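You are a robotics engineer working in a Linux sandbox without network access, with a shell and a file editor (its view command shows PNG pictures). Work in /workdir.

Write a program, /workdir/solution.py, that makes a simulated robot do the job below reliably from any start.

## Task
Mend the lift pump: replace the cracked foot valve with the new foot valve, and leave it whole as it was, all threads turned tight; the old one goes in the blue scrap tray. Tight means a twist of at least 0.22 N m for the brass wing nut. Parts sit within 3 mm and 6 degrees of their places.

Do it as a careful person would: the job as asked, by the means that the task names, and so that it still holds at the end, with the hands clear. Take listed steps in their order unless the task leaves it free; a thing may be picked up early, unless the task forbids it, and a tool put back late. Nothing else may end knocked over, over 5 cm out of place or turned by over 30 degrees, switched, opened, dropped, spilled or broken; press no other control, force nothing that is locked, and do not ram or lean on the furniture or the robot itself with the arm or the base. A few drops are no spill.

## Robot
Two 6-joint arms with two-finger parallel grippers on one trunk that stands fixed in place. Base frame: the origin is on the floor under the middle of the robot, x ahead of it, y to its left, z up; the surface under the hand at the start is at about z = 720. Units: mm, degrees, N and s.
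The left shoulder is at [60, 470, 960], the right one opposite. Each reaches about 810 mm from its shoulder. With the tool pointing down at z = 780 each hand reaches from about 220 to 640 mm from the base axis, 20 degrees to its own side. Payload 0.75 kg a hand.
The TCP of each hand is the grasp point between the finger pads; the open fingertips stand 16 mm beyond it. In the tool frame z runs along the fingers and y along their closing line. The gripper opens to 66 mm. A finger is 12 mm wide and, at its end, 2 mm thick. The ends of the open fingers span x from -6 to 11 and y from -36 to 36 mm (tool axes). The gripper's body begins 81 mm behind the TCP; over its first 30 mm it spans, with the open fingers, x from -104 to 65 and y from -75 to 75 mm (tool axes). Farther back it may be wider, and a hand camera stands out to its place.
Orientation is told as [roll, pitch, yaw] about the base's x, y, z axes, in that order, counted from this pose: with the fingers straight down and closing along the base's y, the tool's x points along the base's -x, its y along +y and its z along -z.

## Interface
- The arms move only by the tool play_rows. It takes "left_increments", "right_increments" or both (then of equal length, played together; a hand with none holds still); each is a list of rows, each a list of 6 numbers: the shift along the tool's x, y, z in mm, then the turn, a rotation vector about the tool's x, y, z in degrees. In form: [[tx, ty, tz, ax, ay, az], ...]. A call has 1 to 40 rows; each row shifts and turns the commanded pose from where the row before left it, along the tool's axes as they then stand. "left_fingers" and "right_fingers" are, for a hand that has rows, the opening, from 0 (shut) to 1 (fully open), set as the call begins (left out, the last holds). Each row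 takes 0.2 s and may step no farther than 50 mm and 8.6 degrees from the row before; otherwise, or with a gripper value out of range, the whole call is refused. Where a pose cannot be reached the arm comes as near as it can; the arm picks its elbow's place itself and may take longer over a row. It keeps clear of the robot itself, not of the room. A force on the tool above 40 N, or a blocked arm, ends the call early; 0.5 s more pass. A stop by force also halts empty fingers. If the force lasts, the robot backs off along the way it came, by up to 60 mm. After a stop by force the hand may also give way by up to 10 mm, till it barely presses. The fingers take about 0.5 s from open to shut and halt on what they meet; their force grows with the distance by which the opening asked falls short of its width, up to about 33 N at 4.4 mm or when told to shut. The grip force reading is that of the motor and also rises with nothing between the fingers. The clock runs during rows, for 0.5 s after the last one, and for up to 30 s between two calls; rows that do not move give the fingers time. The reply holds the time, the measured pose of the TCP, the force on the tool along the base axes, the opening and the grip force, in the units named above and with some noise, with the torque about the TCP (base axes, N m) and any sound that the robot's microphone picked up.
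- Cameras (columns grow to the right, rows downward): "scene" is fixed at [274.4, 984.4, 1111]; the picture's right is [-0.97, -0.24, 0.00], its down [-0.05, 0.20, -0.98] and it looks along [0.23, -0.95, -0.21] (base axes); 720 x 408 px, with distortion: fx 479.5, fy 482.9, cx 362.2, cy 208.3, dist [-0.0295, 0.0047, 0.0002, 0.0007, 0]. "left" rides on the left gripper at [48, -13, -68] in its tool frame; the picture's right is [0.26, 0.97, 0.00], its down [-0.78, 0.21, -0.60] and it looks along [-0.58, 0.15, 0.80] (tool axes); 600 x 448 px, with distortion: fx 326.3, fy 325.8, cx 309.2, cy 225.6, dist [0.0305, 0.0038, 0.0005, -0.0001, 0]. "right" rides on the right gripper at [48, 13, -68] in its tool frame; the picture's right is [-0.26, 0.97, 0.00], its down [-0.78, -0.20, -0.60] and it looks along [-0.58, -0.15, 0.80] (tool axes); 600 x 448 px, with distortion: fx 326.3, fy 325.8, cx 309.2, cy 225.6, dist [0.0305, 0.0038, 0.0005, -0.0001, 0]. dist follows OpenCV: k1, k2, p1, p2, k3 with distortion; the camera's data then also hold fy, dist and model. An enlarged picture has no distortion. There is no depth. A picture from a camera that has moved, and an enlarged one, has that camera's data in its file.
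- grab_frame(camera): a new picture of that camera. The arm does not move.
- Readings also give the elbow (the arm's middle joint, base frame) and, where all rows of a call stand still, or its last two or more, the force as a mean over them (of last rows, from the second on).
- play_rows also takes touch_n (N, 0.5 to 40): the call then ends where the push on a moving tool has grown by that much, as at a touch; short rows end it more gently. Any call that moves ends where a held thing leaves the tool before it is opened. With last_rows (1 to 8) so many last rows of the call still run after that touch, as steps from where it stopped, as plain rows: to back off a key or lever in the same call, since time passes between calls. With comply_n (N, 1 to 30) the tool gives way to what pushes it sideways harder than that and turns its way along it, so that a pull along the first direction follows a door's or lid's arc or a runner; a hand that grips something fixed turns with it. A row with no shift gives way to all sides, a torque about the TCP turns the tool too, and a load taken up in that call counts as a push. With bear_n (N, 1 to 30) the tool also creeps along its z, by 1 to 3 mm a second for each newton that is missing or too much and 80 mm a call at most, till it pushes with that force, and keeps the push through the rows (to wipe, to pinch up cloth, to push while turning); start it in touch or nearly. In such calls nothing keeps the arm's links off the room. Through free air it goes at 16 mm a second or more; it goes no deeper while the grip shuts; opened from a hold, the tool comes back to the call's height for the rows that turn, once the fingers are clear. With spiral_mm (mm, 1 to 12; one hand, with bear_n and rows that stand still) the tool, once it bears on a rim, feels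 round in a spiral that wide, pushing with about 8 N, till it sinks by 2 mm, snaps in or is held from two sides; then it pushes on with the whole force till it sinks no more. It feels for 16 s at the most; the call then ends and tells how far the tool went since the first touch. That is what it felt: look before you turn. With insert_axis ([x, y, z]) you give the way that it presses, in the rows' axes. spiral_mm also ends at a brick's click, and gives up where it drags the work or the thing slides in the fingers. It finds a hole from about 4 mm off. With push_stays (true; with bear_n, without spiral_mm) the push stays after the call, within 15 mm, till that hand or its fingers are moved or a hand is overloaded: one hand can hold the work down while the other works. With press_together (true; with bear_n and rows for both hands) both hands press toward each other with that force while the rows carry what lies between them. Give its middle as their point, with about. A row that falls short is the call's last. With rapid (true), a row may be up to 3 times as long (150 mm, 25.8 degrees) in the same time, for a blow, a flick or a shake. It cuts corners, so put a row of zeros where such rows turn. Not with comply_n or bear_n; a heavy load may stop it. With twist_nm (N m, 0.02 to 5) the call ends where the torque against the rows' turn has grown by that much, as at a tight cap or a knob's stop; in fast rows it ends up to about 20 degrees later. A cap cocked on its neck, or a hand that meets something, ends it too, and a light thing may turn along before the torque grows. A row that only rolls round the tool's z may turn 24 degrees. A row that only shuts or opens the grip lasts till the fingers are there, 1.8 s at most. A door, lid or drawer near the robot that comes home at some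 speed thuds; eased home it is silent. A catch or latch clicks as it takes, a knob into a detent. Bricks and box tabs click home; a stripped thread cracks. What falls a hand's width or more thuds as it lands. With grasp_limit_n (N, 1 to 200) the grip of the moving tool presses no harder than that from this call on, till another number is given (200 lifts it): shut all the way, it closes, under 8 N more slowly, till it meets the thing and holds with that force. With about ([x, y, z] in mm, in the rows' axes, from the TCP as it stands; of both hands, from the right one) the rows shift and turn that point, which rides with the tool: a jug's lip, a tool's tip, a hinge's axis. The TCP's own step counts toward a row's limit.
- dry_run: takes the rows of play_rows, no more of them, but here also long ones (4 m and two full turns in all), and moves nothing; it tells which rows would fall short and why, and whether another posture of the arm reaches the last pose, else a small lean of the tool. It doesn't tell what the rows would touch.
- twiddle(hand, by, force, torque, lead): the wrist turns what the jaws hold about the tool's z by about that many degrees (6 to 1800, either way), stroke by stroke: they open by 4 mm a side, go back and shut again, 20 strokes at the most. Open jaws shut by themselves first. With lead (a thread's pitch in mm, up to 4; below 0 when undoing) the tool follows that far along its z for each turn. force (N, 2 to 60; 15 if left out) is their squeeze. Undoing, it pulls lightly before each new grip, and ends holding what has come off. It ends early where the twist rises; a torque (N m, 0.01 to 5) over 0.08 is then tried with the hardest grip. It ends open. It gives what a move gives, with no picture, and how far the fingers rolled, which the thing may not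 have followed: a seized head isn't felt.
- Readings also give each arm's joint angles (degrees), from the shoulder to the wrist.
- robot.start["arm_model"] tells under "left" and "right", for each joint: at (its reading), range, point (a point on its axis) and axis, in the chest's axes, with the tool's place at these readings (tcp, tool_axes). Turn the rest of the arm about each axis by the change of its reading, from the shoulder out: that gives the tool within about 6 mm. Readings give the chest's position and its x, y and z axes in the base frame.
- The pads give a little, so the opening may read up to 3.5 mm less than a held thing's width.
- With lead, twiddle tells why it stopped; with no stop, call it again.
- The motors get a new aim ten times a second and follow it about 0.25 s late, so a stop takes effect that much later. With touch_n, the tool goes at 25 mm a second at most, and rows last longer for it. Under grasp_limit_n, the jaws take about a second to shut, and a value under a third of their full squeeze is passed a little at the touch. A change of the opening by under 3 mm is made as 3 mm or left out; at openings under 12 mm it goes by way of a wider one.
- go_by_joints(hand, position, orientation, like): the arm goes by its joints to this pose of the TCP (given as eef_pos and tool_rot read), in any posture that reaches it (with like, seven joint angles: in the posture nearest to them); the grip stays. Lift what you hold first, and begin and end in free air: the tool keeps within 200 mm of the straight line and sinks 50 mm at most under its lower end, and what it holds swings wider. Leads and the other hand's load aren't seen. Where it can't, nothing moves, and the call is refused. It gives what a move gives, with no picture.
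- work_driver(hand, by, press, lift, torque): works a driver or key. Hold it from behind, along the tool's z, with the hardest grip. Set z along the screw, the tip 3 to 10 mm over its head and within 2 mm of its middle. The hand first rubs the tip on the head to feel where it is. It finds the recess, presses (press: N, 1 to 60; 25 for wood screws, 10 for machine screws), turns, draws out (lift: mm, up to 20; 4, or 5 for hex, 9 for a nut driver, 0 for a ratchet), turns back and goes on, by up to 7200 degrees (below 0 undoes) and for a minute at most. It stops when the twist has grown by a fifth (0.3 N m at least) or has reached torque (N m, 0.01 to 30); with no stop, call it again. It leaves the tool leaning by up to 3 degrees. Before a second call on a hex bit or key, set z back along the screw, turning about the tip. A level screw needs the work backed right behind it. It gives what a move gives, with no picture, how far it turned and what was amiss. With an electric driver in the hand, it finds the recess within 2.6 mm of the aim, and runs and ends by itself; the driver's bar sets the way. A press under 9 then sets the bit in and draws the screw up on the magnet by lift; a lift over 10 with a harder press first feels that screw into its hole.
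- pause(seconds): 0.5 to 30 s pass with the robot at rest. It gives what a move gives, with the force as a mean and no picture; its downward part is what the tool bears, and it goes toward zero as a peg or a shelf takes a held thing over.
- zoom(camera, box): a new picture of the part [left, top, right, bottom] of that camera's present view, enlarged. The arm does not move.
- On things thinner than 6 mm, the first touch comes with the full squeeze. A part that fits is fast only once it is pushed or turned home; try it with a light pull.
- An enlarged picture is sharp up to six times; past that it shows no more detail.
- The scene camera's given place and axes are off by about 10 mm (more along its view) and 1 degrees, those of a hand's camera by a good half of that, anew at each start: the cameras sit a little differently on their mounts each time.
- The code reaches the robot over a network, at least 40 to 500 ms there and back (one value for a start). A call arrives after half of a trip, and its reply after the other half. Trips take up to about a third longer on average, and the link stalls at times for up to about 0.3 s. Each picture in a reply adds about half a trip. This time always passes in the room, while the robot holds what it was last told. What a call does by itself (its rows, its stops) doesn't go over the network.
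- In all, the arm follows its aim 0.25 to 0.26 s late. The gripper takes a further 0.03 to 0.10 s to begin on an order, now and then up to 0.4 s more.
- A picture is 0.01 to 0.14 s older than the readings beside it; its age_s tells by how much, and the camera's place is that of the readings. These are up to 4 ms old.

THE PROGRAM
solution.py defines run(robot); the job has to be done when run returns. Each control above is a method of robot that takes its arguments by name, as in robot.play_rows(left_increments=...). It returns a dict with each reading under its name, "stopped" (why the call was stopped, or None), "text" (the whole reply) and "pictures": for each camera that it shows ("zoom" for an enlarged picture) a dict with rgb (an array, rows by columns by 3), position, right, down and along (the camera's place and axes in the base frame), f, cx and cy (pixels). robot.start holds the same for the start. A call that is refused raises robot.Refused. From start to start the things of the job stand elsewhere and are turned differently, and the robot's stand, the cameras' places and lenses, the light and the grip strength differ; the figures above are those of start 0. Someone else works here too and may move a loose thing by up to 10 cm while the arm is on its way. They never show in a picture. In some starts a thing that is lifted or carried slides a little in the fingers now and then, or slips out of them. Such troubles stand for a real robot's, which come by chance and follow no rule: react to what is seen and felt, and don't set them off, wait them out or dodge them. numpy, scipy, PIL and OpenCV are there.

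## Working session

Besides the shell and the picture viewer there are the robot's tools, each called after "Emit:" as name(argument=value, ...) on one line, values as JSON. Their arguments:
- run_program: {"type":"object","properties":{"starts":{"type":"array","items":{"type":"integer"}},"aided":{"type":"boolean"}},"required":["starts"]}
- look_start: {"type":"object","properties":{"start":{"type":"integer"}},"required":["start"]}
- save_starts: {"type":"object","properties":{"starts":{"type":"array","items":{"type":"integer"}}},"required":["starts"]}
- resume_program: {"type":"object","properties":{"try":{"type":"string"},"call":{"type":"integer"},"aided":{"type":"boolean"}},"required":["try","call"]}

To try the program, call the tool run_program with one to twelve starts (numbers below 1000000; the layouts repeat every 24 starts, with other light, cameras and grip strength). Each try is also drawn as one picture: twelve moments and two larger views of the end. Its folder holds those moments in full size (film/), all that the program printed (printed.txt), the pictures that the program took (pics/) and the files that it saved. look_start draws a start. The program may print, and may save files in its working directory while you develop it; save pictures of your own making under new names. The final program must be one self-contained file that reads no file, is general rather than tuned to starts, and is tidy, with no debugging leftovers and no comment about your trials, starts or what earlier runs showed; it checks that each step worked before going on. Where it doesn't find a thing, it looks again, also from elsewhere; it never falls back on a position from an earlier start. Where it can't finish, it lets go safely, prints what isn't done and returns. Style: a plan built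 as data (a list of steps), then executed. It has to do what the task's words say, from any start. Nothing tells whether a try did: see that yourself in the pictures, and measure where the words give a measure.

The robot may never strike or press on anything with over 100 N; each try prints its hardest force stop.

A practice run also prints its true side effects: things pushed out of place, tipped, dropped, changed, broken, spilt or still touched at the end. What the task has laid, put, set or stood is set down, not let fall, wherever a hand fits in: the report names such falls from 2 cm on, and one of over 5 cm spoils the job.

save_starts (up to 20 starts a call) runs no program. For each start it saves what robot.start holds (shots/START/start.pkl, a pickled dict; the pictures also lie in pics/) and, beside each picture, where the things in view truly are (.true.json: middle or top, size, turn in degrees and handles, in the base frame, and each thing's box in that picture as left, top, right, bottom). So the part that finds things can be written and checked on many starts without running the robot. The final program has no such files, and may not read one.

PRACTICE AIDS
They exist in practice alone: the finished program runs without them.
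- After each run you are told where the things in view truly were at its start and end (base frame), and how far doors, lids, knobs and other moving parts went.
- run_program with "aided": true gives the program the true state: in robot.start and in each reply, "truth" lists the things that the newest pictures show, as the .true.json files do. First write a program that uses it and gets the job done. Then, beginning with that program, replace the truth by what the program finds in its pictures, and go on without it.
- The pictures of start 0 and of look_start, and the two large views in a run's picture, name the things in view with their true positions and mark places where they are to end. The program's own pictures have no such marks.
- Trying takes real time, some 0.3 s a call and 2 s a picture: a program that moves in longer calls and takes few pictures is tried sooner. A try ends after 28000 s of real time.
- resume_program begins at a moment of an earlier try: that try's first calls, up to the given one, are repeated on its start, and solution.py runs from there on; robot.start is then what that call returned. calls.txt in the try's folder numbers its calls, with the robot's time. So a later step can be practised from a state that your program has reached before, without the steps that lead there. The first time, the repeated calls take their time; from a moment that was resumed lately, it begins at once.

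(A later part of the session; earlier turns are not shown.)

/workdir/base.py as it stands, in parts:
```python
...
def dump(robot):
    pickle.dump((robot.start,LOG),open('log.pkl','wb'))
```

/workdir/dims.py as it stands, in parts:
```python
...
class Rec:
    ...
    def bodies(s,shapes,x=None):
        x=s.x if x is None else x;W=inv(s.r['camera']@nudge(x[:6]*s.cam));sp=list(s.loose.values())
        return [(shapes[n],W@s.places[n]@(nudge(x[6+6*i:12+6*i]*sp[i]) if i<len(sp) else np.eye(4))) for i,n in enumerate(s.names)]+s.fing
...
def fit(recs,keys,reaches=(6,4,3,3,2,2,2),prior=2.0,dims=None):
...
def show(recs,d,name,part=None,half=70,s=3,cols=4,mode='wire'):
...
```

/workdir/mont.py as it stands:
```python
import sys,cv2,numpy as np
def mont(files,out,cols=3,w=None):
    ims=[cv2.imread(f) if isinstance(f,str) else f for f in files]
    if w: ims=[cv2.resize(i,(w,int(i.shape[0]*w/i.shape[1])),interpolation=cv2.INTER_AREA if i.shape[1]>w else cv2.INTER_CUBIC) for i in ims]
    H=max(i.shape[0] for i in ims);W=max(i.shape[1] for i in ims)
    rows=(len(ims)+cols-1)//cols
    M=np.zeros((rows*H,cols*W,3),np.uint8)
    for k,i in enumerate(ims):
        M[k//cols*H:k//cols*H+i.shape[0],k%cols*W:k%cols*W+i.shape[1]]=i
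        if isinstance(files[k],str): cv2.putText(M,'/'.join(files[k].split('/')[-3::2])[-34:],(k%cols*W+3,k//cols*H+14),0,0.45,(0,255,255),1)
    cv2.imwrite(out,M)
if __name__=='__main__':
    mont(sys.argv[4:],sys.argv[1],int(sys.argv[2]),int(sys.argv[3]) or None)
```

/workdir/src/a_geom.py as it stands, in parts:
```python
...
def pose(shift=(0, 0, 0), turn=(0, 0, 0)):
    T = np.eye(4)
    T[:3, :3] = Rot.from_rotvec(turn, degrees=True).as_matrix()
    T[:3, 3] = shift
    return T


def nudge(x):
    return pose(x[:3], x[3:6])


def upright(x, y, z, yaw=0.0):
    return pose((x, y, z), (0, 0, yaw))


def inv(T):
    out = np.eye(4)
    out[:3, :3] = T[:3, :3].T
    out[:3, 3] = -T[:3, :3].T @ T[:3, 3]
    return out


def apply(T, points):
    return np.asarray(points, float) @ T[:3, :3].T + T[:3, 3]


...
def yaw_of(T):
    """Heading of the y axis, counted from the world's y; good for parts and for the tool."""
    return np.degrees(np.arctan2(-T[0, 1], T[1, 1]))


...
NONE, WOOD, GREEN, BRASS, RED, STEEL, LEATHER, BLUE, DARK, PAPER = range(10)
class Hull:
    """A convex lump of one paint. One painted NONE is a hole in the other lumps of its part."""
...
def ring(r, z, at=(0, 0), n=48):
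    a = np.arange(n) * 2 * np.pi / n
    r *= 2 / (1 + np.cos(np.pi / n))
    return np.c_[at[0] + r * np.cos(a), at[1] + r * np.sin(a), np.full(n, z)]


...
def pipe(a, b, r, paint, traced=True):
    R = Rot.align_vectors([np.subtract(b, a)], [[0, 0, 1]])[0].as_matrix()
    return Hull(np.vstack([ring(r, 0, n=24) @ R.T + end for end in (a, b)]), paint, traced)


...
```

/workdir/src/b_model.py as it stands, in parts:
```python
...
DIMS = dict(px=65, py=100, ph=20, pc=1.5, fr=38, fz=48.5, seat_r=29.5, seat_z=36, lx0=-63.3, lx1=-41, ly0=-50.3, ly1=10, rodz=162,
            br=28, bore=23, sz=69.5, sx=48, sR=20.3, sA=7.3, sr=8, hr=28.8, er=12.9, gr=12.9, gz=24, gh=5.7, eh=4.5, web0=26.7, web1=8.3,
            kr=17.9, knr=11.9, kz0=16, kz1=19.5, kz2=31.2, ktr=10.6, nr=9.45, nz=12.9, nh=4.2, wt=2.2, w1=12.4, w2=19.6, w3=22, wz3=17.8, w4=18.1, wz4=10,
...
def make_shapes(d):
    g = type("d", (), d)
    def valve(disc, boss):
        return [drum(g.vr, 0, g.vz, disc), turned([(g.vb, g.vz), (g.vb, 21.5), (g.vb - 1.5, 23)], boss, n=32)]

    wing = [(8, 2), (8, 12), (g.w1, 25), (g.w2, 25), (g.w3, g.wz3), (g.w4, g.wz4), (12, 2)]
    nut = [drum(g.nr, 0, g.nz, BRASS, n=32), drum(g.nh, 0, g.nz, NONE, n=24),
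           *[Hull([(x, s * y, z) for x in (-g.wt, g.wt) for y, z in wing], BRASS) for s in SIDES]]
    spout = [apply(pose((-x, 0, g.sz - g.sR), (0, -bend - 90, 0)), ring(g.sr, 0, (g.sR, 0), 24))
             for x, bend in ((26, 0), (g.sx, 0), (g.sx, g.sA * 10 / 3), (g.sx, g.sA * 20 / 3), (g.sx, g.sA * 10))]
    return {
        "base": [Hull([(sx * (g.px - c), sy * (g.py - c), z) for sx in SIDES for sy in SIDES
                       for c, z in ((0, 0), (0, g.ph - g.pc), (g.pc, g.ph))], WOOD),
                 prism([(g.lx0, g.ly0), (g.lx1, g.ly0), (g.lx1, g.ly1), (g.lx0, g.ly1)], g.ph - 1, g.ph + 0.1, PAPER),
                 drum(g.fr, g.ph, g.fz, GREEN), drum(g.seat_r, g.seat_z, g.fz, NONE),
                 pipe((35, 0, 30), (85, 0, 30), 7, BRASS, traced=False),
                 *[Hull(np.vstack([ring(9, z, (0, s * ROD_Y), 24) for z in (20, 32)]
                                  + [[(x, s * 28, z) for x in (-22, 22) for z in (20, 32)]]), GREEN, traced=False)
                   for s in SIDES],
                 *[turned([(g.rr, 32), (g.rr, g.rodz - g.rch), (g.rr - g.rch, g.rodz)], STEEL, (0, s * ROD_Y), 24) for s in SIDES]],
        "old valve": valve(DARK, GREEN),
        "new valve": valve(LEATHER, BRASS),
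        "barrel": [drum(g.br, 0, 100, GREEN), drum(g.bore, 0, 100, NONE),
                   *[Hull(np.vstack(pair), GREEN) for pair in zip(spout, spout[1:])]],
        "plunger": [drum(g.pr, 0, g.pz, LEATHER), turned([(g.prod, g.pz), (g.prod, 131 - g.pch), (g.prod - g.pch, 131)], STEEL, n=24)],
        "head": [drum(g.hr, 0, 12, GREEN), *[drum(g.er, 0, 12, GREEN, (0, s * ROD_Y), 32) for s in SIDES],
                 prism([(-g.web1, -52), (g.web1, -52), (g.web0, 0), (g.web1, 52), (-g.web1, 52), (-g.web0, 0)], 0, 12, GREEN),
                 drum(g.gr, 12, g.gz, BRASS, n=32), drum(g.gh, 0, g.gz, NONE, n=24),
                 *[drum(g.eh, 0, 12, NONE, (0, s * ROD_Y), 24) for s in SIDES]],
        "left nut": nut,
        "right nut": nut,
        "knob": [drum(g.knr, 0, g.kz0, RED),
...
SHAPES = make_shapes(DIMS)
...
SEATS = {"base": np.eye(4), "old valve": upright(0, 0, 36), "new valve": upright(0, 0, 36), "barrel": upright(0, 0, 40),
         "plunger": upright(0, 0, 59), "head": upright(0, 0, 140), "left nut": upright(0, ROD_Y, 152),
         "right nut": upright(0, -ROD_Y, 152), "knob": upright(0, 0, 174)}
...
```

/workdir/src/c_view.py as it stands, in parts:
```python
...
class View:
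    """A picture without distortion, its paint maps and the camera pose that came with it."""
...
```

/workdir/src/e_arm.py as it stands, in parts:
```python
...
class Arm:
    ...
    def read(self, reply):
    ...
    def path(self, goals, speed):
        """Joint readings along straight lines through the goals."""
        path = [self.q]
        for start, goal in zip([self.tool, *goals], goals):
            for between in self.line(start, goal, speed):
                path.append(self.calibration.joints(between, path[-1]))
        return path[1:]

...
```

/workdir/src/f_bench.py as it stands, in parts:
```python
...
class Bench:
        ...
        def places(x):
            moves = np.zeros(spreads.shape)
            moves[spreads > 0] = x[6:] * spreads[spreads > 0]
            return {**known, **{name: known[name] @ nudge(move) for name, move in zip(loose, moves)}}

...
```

View /workdir/v/m.png

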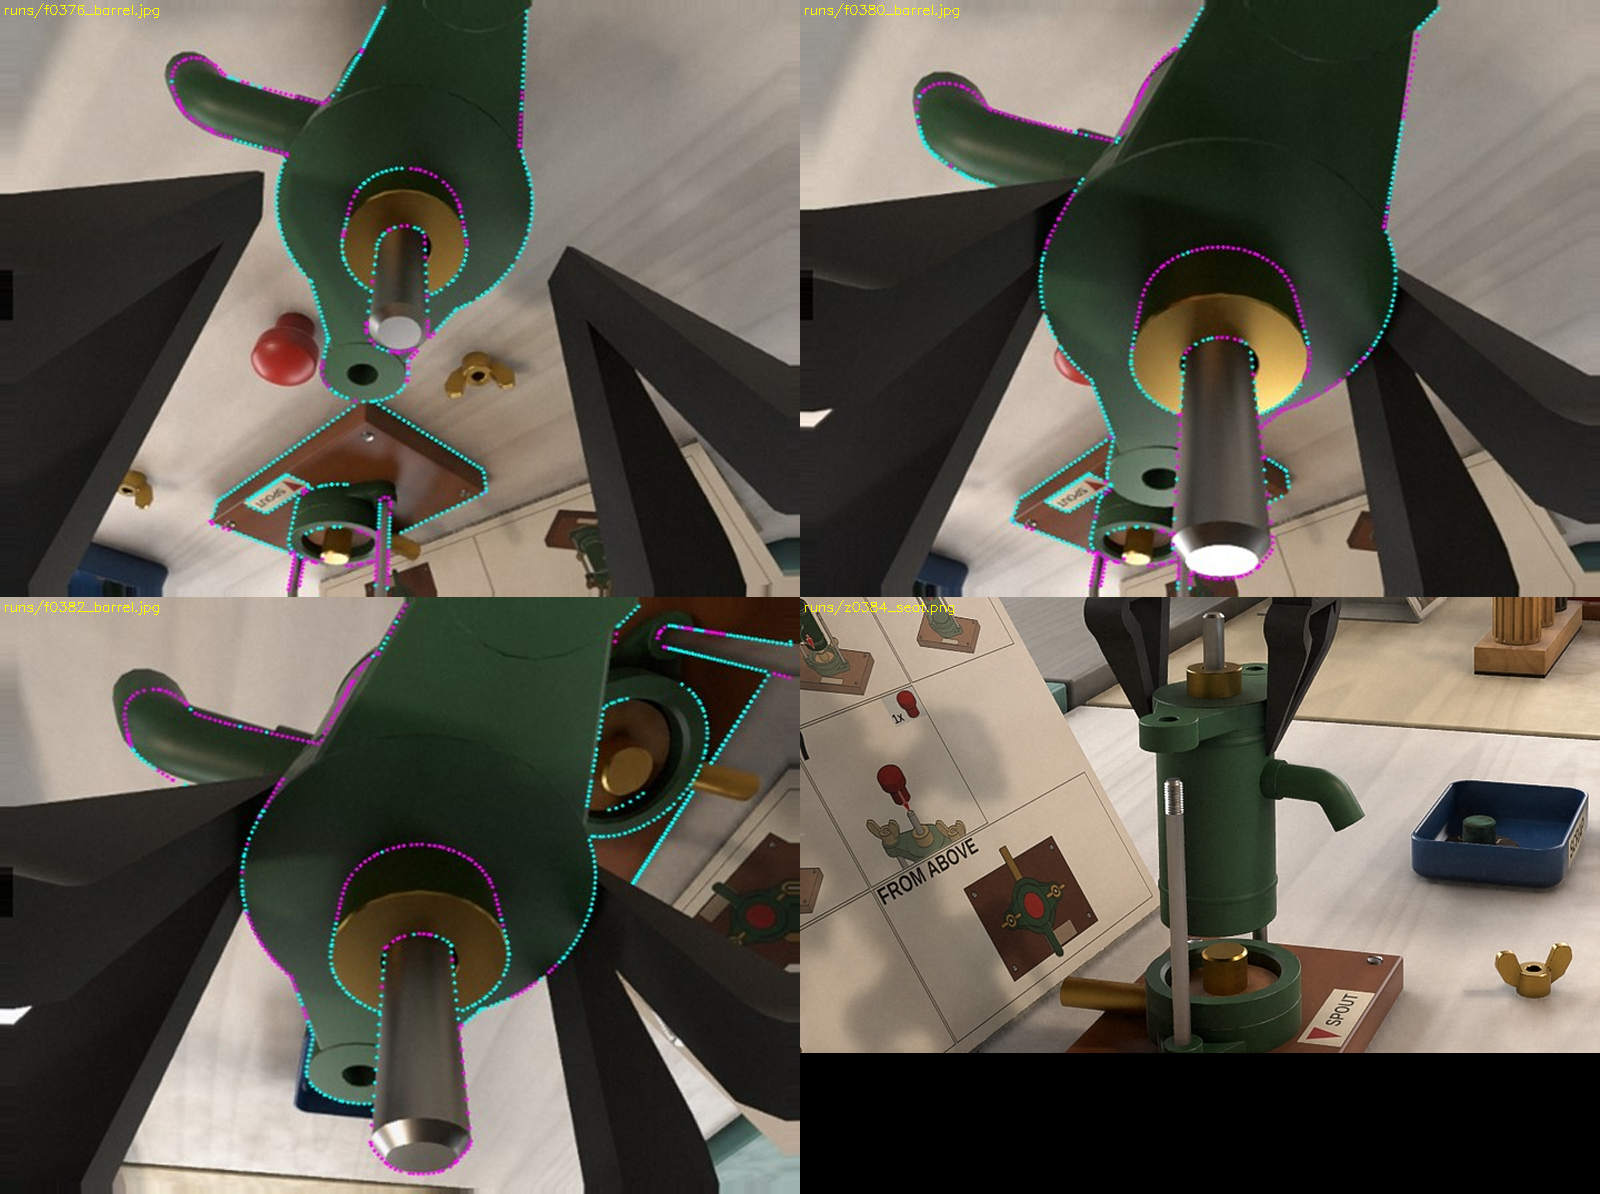

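```bash
cd /workdir && cat dims.py t11.py; cat base.py | head -20; ls runs/018_start0 | head -100 | tr '\n' ' '
```

```text
# fits model dimensions to recorded views
import pickle,glob,sys,copy
import numpy as np, cv2
exec(''.join(open(f).read() for f in sorted(glob.glob('/workdir/src/[a-c]_*.py'))));exec(open('/workdir/dev.py').read())
def view_of(r):
    return View(dict(rgb=r['rgb'],f=r['focal'][0],fy=r['focal'][1],cx=r['centre'][0],cy=r['centre'][1],position=[0,0,0],right=[1,0,0],down=[0,1,0],along=[0,0,1]))
class Rec:
    def __init__(s,path,loose,over={},cam=(.5,.5,.5,.2,.2,.2)):
        s.r=r=pickle.load(open(path,'rb'));s.path=path;s.view=view_of(r);s.places=dict(r['after']);s.cam=np.array(cam)
        h=r['held']
        if h:
            for k,v in (r['hold_after'].items() if isinstance(r['hold_after'],dict) else [(h,r['hold_after'])]): s.places[k]=r['camera']@inv(r['mount'])@v
        for k,v in over.items():
            if v is None: s.places.pop(k,None)
            else: s.places[k]=v
        s.loose={'base':np.zeros(6),**{k:np.array(v,float) for k,v in loose.items()}};s.names=list(s.loose)+[n for n in s.places if n not in s.loose]
        s.x=np.zeros(6+6*len(s.loose));s.fing=finger_bodies(r['mount'],r['opening'])
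    def bodies(s,shapes,x=None):
        x=s.x if x is None else x;W=inv(s.r['camera']@nudge(x[:6]*s.cam));sp=list(s.loose.values())
        return [(shapes[n],W@s.places[n]@(nudge(x[6+6*i:12+6*i]*sp[i]) if i<len(sp) else np.eye(4))) for i,n in enumerate(s.names)]+s.fing
def anchors(line,bodies):
    out=[None]*len(line.who)
    for i in set(line.who):
        k=np.nonzero(line.who==i)[0];P=line.points[k];best=np.full(len(k),9.)
        for j,h in enumerate(bodies[i][0]):
            if not h.traced: continue
            e=h.edges[:,:2];a,b=h.points[e[:,0]],h.points[e[:,1]];d=b-a
            t=(np.einsum('nej,ej->ne',P[:,None]-a,d)/(d*d).sum(1)).clip(0,1);dist=norm(a+t[...,None]*d-P[:,None]);m=dist.argmin(1)
            for n in range(len(k)):
                if dist[n,m[n]]<best[n]: best[n]=dist[n,m[n]];out[k[n]]=(j,e[m[n],0],e[m[n],1],t[n,m[n]])
    return out
def fit(recs,keys,reaches=(6,4,3,3,2,2,2),prior=2.0,dims=None):
    d0=dict(dims or DIMS);d=dict(d0)
    for reach in reaches:
        sh=make_shapes(d);shk=[make_shapes({**d,k:d[k]+.02}) for k in keys]
        A=np.eye(len(keys))/prior**2;g=np.array([d[k]-d0[k] for k in keys])/prior**2;per=[];tot=[0,0]
        for r in recs:
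            B=r.bodies(sh);line=Outline(r.view,B,len(r.loose),2.0)
            if len(line.who)<8: continue
            line.match(reach);miss=line.misses(B);an=anchors(line,B)
            Jx=np.array([line.misses(r.bodies(sh,r.x+e))-miss for e in np.eye(len(r.x))*1e-3]).T*1e3
            P0=line.points;Jd=[]
            for s2 in shk:
                line.points=np.array([s2[r.names[i]][j].points[a]*(1-t)+s2[r.names[i]][j].points[b]*t for i,(j,a,b,t) in zip(line.who,an)])
                Jd.append((line.misses(B)-miss)/.02)
            line.points=P0;Jd=np.array(Jd).T.reshape(len(miss),len(keys))
            w=line.matched/(1+(miss/(reach*.4))**2)/2.
            Hxx=Jx.T@(Jx*w[:,None])+np.eye(len(r.x));Hxd=Jx.T@(Jd*w[:,None]);gx=Jx.T@(w*miss)+r.x;Hi=np.linalg.inv(Hxx)
            A+=Jd.T@(Jd*w[:,None])-Hxd.T@Hi@Hxd;g+=Jd.T@(w*miss)-Hxd.T@Hi@gx;per.append((r,Hi,Hxd,gx))
            r.line,r.hits=line,line.matched&(abs(miss)<1.3);tot[0]+=len(miss);tot[1]+=r.hits.sum()
        step=-np.linalg.solve(A,g)
        for k,v in zip(keys,step): d[k]+=v
        for r,Hi,Hxd,gx in per: r.x=r.x-Hi@(gx+Hxd@step)
    print(tot,', '.join(f'{k}={d[k]:.2f}({s:.2f})' for k,s in zip(keys,np.sqrt(np.diag(np.linalg.inv(A))))))
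    return d
def show(recs,d,name,part=None,half=70,s=3,cols=4,mode='wire'):
    sh=make_shapes(d);ims=[]
    for r in recs:
        B=r.bodies(sh)
        im=wire(r.view,B,s) if mode=='wire' else draw(type('f',(),dict(outline=r.line,bodies=B,hits=r.hits)),s)
        if part:
            u=r.view.project(apply(B[r.names.index(part)][1],[0,0,12]))
            im=cv2.getRectSubPix(im,(2*half*s,2*half*s),(float(u[0]*s),float(u[1]*s)))
        cv2.putText(im,r.path[-22:],(3,12),0,.4,(0,255,255));ims.append(im)
    while len(ims)%cols: ims.append(ims[0]*0)
    cv2.imwrite(name,np.vstack([np.hstack(ims[i:i+cols]) for i in range(0,len(ims),cols)]))
from dims import *
S=[.7,.7,.3,.3,.3,2]
recs=[Rec(f,{'old valve':S},{'old valve':SEATS['old valve']}) for f in sorted(glob.glob('runs/018_start0/rec*.pkl'))]
d=fit(recs,['fr','fz','seat_r','vr','vb','vz','rodz','rr','rch'])
show(recs[:8],d,'v/d1.png','old valve',half=75,s=3)
recs=[Rec(f'runs/017_start0/rec{n:04d}.pkl',{'plunger':S,'head':S,'barrel':S}) for n in (286,289,295,299,305)]
d=fit(recs,['pch','prod','gh','gz','gr','eh','er','hr','rodz','rr','rch'])
pts=SKINS['base']
for tips in (11,14):
  out={}
  for yaw in range(0,180,5):
    T=upright(0,0,36+tips,yaw)@DOWN@pose((-3,0,-16));l=apply(inv(T),pts);bs=np.c_[l[:,0],abs(l[:,1])-19,l[:,2]]
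    out[yaw]=(round(min(h.distance(l) for h in HANDS['left'])),round(min(h.distance(bs) for h in FINGERS[1])))
  print(tips,out)
import cv2, numpy as np, pickle
from scipy.spatial.transform import Rotation as Rot
R0=np.diag([-1.,1.,-1.])
def rpy2R(r): return Rot.from_euler('xyz',r,degrees=True).as_matrix()@R0
def R2rpy(R): return Rot.from_matrix(R@R0).as_euler('xyz',degrees=True)
LOG=[]
class Arm:
    def __init__(s,robot,hand):
        s.robot=robot; s.h=hand; s.last=robot.start
        s.p,s.R=s.meas()
    def meas(s):
        return np.array(s.last[s.h+'_eef_pos'],float),rpy2R(s.last[s.h+'_tool_rot'])
    def call(s,name,tag='',**k):
        r=getattr(s.robot,name)(**k)
        if s.h+'_eef_pos' in r: s.last=r
        LOG.append((name,tag,k,(s.p.copy(),s.R.copy()),r))
        return r
    def rows(s,p,R,step=25,ang=6,n=None):
        p=np.array(p,float)
        rv=Rot.from_matrix(s.R.T@R).as_rotvec(degrees=True)
calls.txt ck_x.pkl f0308_oldvalve.jpg f0311_oldvalve.jpg f0314_oldvalve.jpg f0317_oldvalve.jpg f0320_oldvalve.jpg f0323_oldvalve.jpg f0325_oldvalve.jpg film film.png hand0309.pkl hand0312.pkl hand0315.pkl hand0318.pkl hand0321.pkl log.txt pics printed.txt rec0308.pkl rec0311.pkl rec0314.pkl rec0317.pkl rec0320.pkl rec0323.pkl rec0325.pkl solution.py z0309_hand.png z0312_hand.png z0315_hand.png z0318_hand.png z0321_hand.png 
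```

```bash
cd /workdir && ls runs/016_start0/rec* runs/017_start0/rec* | tr '\n' ' ' | sed 's/runs\///g; s/_start0\/rec/:/g; s/.pkl//g'; cat > t12.py <<'E'
from dims import *
S=[.5,.5,.3,.3,.3,.3]
recs=[Rec(f,{'barrel':S,'head':S},{'barrel':SEATS['barrel'],'head':SEATS['head']}) for f in sorted(glob.glob('runs/016_start0/rec*.pkl'))[:6]]
L=[1,1,1,1,1,4]
recs+=[Rec(f'runs/019_start0/rec{n:04d}.pkl',{'barrel':L,'head':L,'plunger':L}) for n in (372,376,380,382)]
d=fit(recs,[],reaches=(12,8,6,4,3,2,2))
for r in recs:
    B=r.bodies(SHAPES);C=r.r['camera']@nudge(r.x[:6]*r.cam)
    print(r.path[-12:],[(n,np.r_[(C@B[r.names.index(n)][1])[:3,3],yaw_of(C@B[r.names.index(n)][1])].round(1).tolist()) for n in r.loose if n!='base'])
show(recs[2:],d,'v/d1.png',None,s=1,cols=3)
E
python t12.py
```

```text
016:0058 016:0060 016:0068 016:0076 016:0083 016:0091 016:0097 016:0103 016:0109 016:0115 016:0124 016:0133 016:0142 016:0151 016:0158 016:0160 016:0166 016:0168 016:0171 016:0179 016:0187 016:0194 016:0201 016:0207 016:0213 016:0219 016:0227 016:0238 016:0249 016:0259 016:0269 016:0276 016:0278 016:0284 017:0286 017:0289 017:0295 017:0299 017:0305 [8963, np.int64(6845)] 
/rec0058.pkl [('barrel', [0.1, -0.0, 40.0, 0.0]), ('head', [-0.0, -0.2, 140.2, 0.0])]
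/rec0060.pkl [('barrel', [-0.0, -0.1, 40.1, 0.1]), ('head', [-0.2, -0.1, 140.3, 0.1])]
/rec0068.pkl [('barrel', [-0.1, -0.2, 40.2, 0.1]), ('head', [-0.1, 0.1, 140.2, 0.1])]
/rec0076.pkl [('barrel', [0.1, 0.3, 40.0, -0.1]), ('head', [0.1, 0.0, 140.2, 0.1])]
/rec0083.pkl [('barrel', [0.1, 0.2, 40.0, 0.0]), ('head', [0.0, -0.1, 140.3, 0.1])]
/rec0091.pkl [('barrel', [0.1, -0.0, 40.1, 0.1]), ('head', [0.2, -0.1, 140.2, 0.1])]
/rec0372.pkl [('barrel', [-180.5, 257.5, 0.8, 30.7]), ('head', [-181.9, 257.0, 101.0, 31.0]), ('plunger', [-181.2, 256.7, 19.6, 30.6])]
/rec0376.pkl [('barrel', [-181.1, 257.7, 1.1, 30.7]), ('head', [-182.1, 257.1, 100.5, 31.1]), ('plunger', [-181.7, 257.0, 19.5, 30.7])]
/rec0380.pkl [('barrel', [-178.0, 255.3, 36.2, 28.9]), ('head', [-181.9, 256.1, 131.7, 31.4]), ('plunger', [-181.7, 255.2, 51.0, 31.9])]
/rec0382.pkl [('barrel', [-98.3, 1.3, 80.5, 0.3]), ('head', [-103.4, 0.5, 178.3, -0.8]), ('plunger', [-101.4, 1.4, 98.0, 1.1])]
```

View /workdir/v/d1.png

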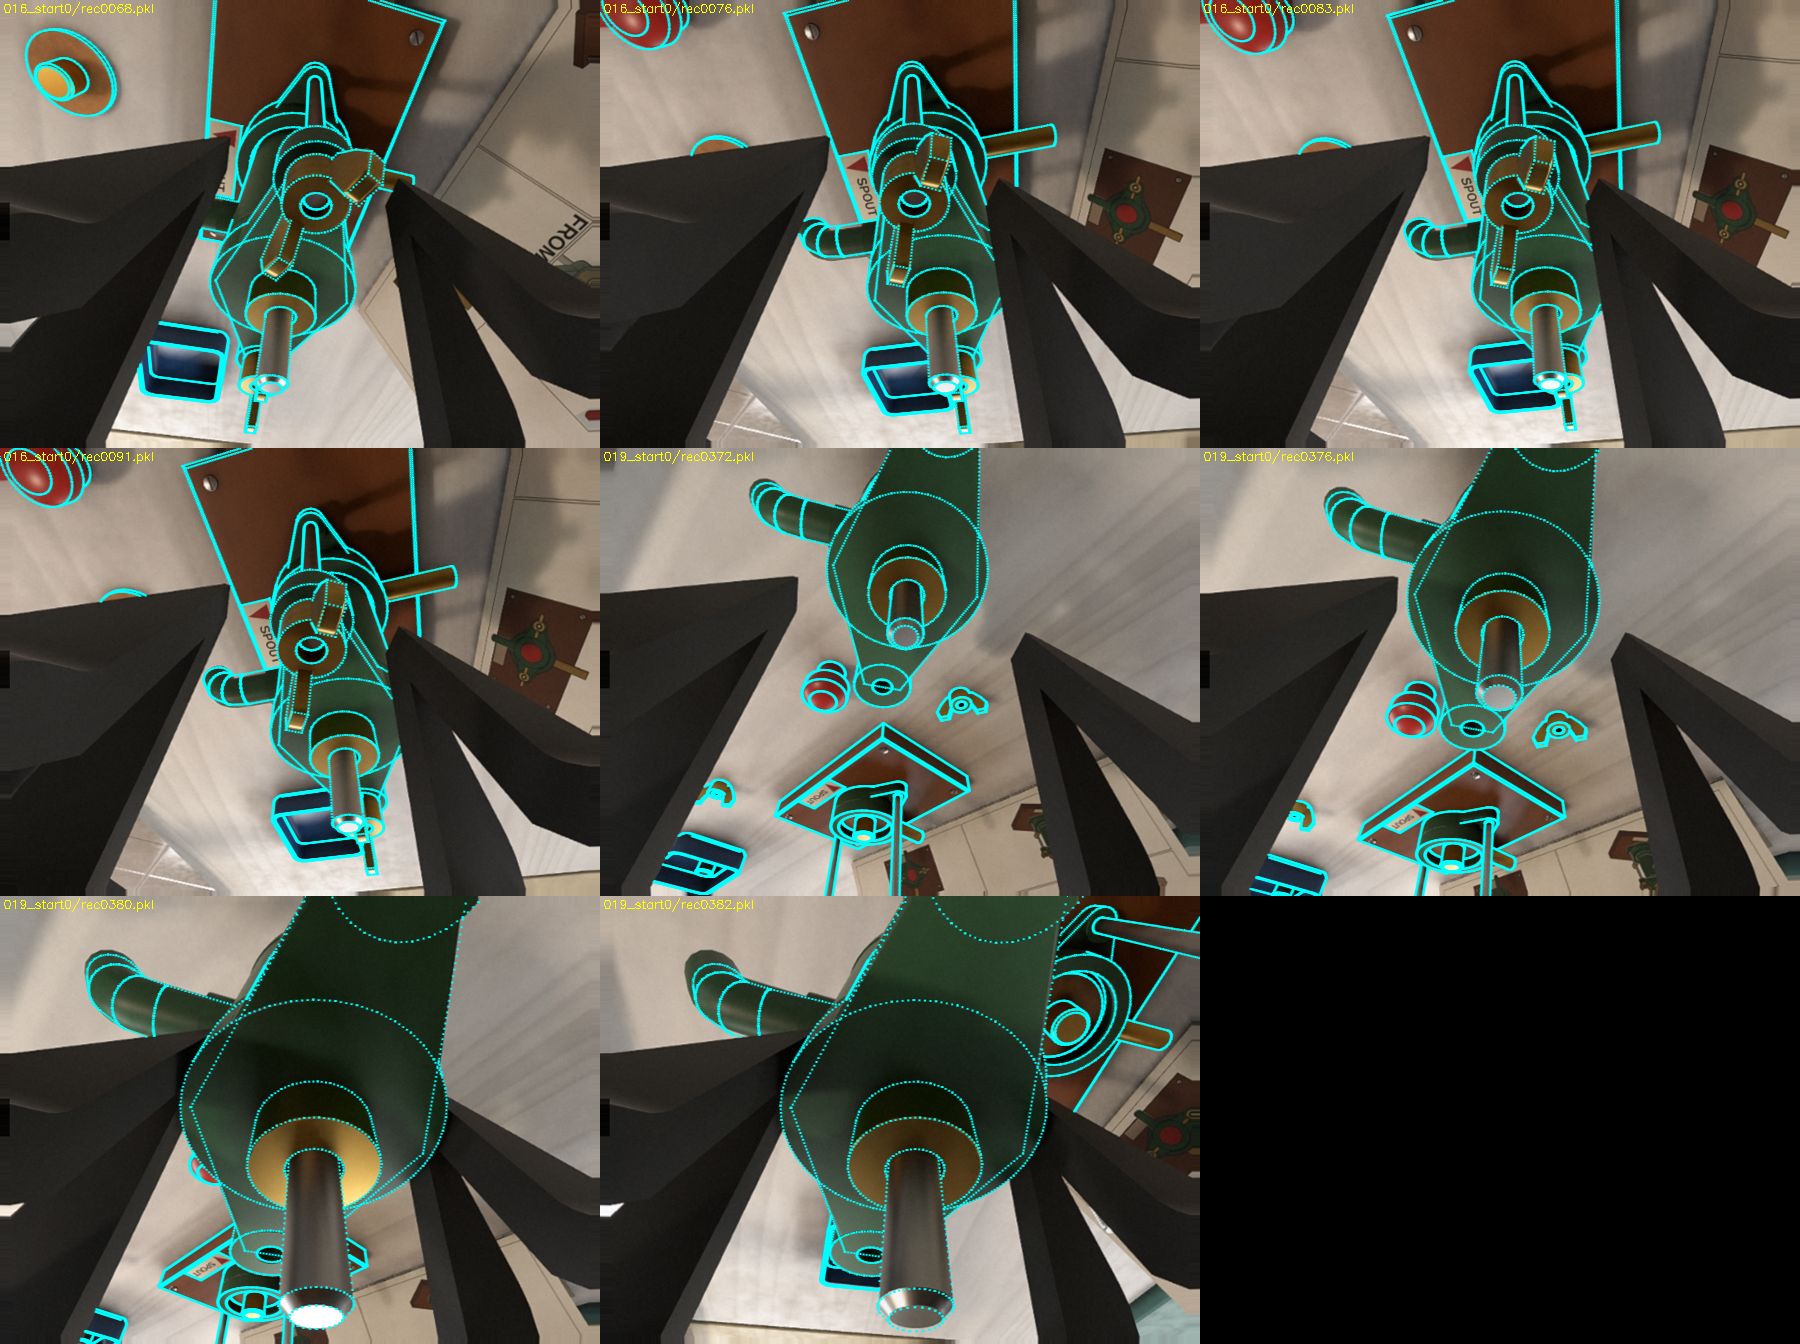

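```bash
cd /workdir && python - <<'E'
import cv2,numpy as np
a=cv2.imread('runs/019_start0/z0384_seat.png');print(a.shape)
h,w=a.shape[:2];s=w/800
c=a[int(120*s):int(260*s),int(430*s):int(590*s)]
c=cv2.resize(c,None,fx=800/c.shape[1],fy=800/c.shape[1],interpolation=cv2.INTER_CUBIC)
c=np.clip((c/255.)**0.6*255,0,255).astype(np.uint8)
import pickle
r=pickle.load(open('runs/019_start0/rec0382.pkl','rb'))['rgb'][30:170,60:260,::-1]
r=cv2.resize(r,(1000,700),interpolation=cv2.INTER_CUBIC)
r=np.clip((r/255.)**0.6*255,0,255).astype(np.uint8)
cv2.imwrite('v/m.png',np.hstack([cv2.resize(c,(800,700)),r]))
E
ls runs/*/z*.png | head -50; ls runs/019_start0/pics | tail -5
```

```text
(411, 720, 3)
runs/004_start7/z0.png
runs/004_start7/z1.png
runs/004_start7/z2.png
runs/004_start7/z3.png
runs/004_start7/z4.png
runs/004_start7/z5.png
runs/004_start7/z6.png
runs/004_start7/z7.png
runs/004_start7/z8.png
runs/008_start0/z0028_grip.png
runs/009_start0/z0028_grip.png
runs/009_start0/z0035_pull.png
runs/009_start0/z0041_pull.png
runs/009_start0/z0047_pull.png
runs/009_start0/z0053_pull.png
runs/009_start0/z0054_pull.png
runs/011_start0/z0050_nut.png
runs/011_start0/z0053_nut.png
runs/011_start0/z0055_nut.png
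runs/011_start0/z0057_nut.png
runs/011_start0/z0059_nut.png
runs/011_start0/z0061_nut.png
runs/011_start0/z0063_nut.png
runs/011_start0/z0065_nut.png
runs/011_start0/z0067_nut.png
runs/011_start0/z0069_nut.png
runs/012_start0/z0065_nut.png
runs/012_start0/z0090_nut.png
runs/012_start0/z0115_nut.png
runs/012_start0/z0140_nut.png
runs/012_start0/z0160_nut.png
runs/013_start0/z0174_over.png
runs/013_start0/z0176_on.png
runs/013_start0/z0178_on.png
runs/013_start0/z0187_on.png
runs/013_start0/z0253_nut.png
runs/014_start0/z0302_nut.png
runs/017_start0/z0294_unit.png
runs/017_start0/z0298_unit.png
runs/017_start0/z0306_seat.png
runs/018_start0/z0309_hand.png
runs/018_start0/z0312_hand.png
runs/018_start0/z0315_hand.png
runs/018_start0/z0318_hand.png
runs/018_start0/z0321_hand.png
runs/019_start0/z0384_seat.png
434_left.png
436_left.json
436_left.png
438_zoom.json
438_zoom.png
```

View /workdir/v/m.png

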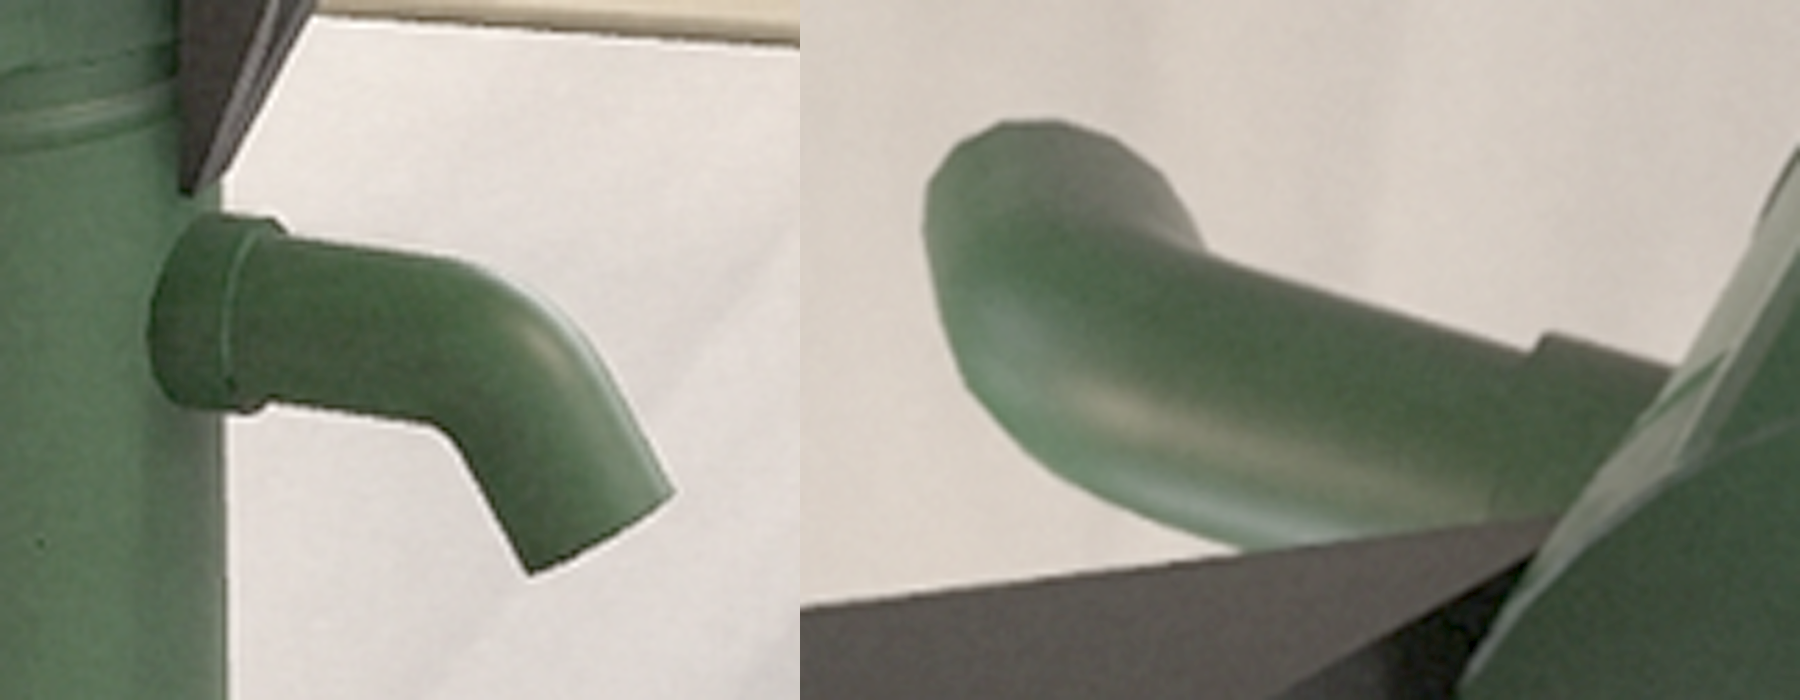

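```bash
cd /workdir && python - <<'E'
import re
s=open('src/b_model.py').read()
old=s[s.index("    spout = [apply"):s.index("    return {\n")]
new='''    elbow = pose((-g.sx, 0, g.sz - g.sR))
    spout = [apply(elbow @ pose(turn=(0, -bend - 90, 0)), ring(g.sr, on, (g.sR, 0), 24))
             for bend, on in ((0, 26 - g.sx), (0, 0), (g.sA * 5, 0), (g.sA * 10, 0), (g.sA * 10, g.sL))]
'''
s=s.replace(old,new).replace("sz=69.5, sx=48, sR=20.3, sA=7.3, sr=8,","sz=70, sx=50, sR=12, sA=5.5, sr=8, sL=12, cr=9.5, cx=33,")
s=s.replace("*[Hull(np.vstack(pair), GREEN) for pair in zip(spout, spout[1:])]],","pipe((-26, 0, g.sz), (-g.cx, 0, g.sz), g.cr, GREEN),\n                   *[Hull(np.vstack(pair), GREEN) for pair in zip(spout, spout[1:])]],")
open('src/b_model.py','w').write(s)
E
cat runs/019_start0/pics/438_zoom.json; cat > t12.py <<'E'
from dims import *
import json
exec(open('src/d_find.py').read())
S=[.3,.3,.1,.1,.1,.1]
recs=[Rec(f,{'barrel':S,'head':S},{'barrel':SEATS['barrel'],'head':SEATS['head']}) for f in sorted(glob.glob('runs/016_start0/rec*.pkl'))[:6]]
L=[1,1,1,1,1,2]
for n in (372,376,380,382):
    r=Rec(f'runs/019_start0/rec{n:04d}.pkl',{'head':L,'plunger':L});fit([r],[],reaches=(6,4,3,2,2))
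    H=r.places['head']@nudge(r.x[12:18]*L)
    recs.append(Rec(r.path,{'barrel':[.3,.3,.1,.1,.1,.3],'head':S},{'head':H,'barrel':H@upright(0,0,-100,-2)}));recs[-1].x[:6]=r.x[:6]
j=json.load(open('runs/019_start0/pics/438_zoom.json'));j['rgb']=cv2.imread('runs/019_start0/pics/438_zoom.png')[...,::-1]
v=View(j);C=inv(upright(555,280,720))@v.given
pickle.dump(dict(after={'base':np.eye(4),'barrel':upright(-1,0,78,-3),'head':upright(-1,0,178,-1),'plunger':upright(-1,0,97,0),'new valve':SEATS['new valve']},held=None,opening=0,rgb=v.rgb,focal=v.focal,centre=v.centre,camera=C,mount=pose((0,0,-900))),open('v/z.pkl','wb'))
z=Rec('v/z.pkl',{'head':L,'barrel':[1,1,1,1,1,.3]},cam=(10,10,12,1,1,1));z.fing=[]
fit([z],[],reaches=(40,30,20,12,8,6,4,3,2,2));print(z.x)
recs+=[z,]
d=fit(recs,['sz','sx','sR','sA','sr','sL','cr','cx'],reaches=(8,6,5,4,3,3,2,2),prior=3)
for r in recs:
    B=r.bodies(SHAPES);C=r.r['camera']@nudge(r.x[:6]*r.cam)
    print(r.path[-12:],[(n,np.r_[(C@B[r.names.index(n)][1])[:3,3],yaw_of(C@B[r.names.index(n)][1])].round(1).tolist()) for n in r.loose if n!='base'])
show(recs[4:-1],d,'v/d1.png',None,s=1,cols=3);show([z],d,'v/d2.png',None,s=2,cols=1)
E
python t12.py; python mont.py v/m.png 1 1500 v/d1.png v/d2.png
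```

```text
{"position": [274.4, 984.4, 1111.0], "right": [-0.9717, -0.2363, 0.0], "down": [-0.0485, 0.1994, -0.9787], "along": [0.2313, -0.951, -0.2052], "f": 1447.8, "cx": 575.4, "cy": 4.3, "age_s": 0.038}[1007, np.int64(773)] 
[1047, np.int64(808)] 
[976, np.int64(586)] 
[1114, np.int64(770)] 
[1198, np.int64(921)] 
[-0.22  0.49  1.3   0.29  0.21  0.21  0.    0.    0.    0.    0.    0.    0.81  0.33 -0.55  1.09 -0.15 -0.24  1.59  1.08  0.12  1.2   0.    0.71]
[9785, np.int64(7519)] sz=71.56(0.19), sx=52.15(0.30), sR=10.29(0.49), sA=5.98(0.05), sr=7.82(0.04), sL=14.04(0.39), cr=9.04(0.15), cx=32.45(0.49)
/rec0058.pkl [('barrel', [0.1, -0.0, 40.0, 0.0]), ('head', [0.0, -0.2, 140.0, 0.0])]
/rec0060.pkl [('barrel', [0.0, -0.0, 40.0, 0.0]), ('head', [-0.1, -0.2, 140.1, 0.0])]
/rec0068.pkl [('barrel', [-0.0, 0.1, 40.0, 0.0]), ('head', [-0.1, -0.0, 140.1, 0.0])]
/rec0076.pkl [('barrel', [0.1, 0.1, 40.0, -0.0]), ('head', [0.1, -0.1, 140.0, 0.0])]
/rec0083.pkl [('barrel', [0.1, 0.0, 40.0, -0.0]), ('head', [-0.0, -0.2, 140.1, 0.0])]
/rec0091.pkl [('barrel', [0.2, 0.1, 40.0, -0.0]), ('head', [0.1, -0.2, 140.0, 0.0])]
/rec0372.pkl [('barrel', [-182.1, 257.8, 1.1, 29.2]), ('head', [-182.1, 257.1, 101.1, 31.1])]
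/rec0376.pkl [('barrel', [-181.8, 257.6, 0.7, 29.1]), ('head', [-182.3, 257.3, 100.6, 31.1])]
/rec0380.pkl [('barrel', [-181.6, 256.0, 32.1, 29.4]), ('head', [-181.7, 256.2, 132.1, 31.3])]
/rec0382.pkl [('barrel', [-101.7, 3.1, 78.5, -2.9]), ('head', [-103.4, 0.4, 178.5, -0.9])]
v/z.pkl [('head', [0.0, 0.3, 178.2, -1.4]), ('barrel', [1.0, 0.5, 78.3, -3.1])]
```

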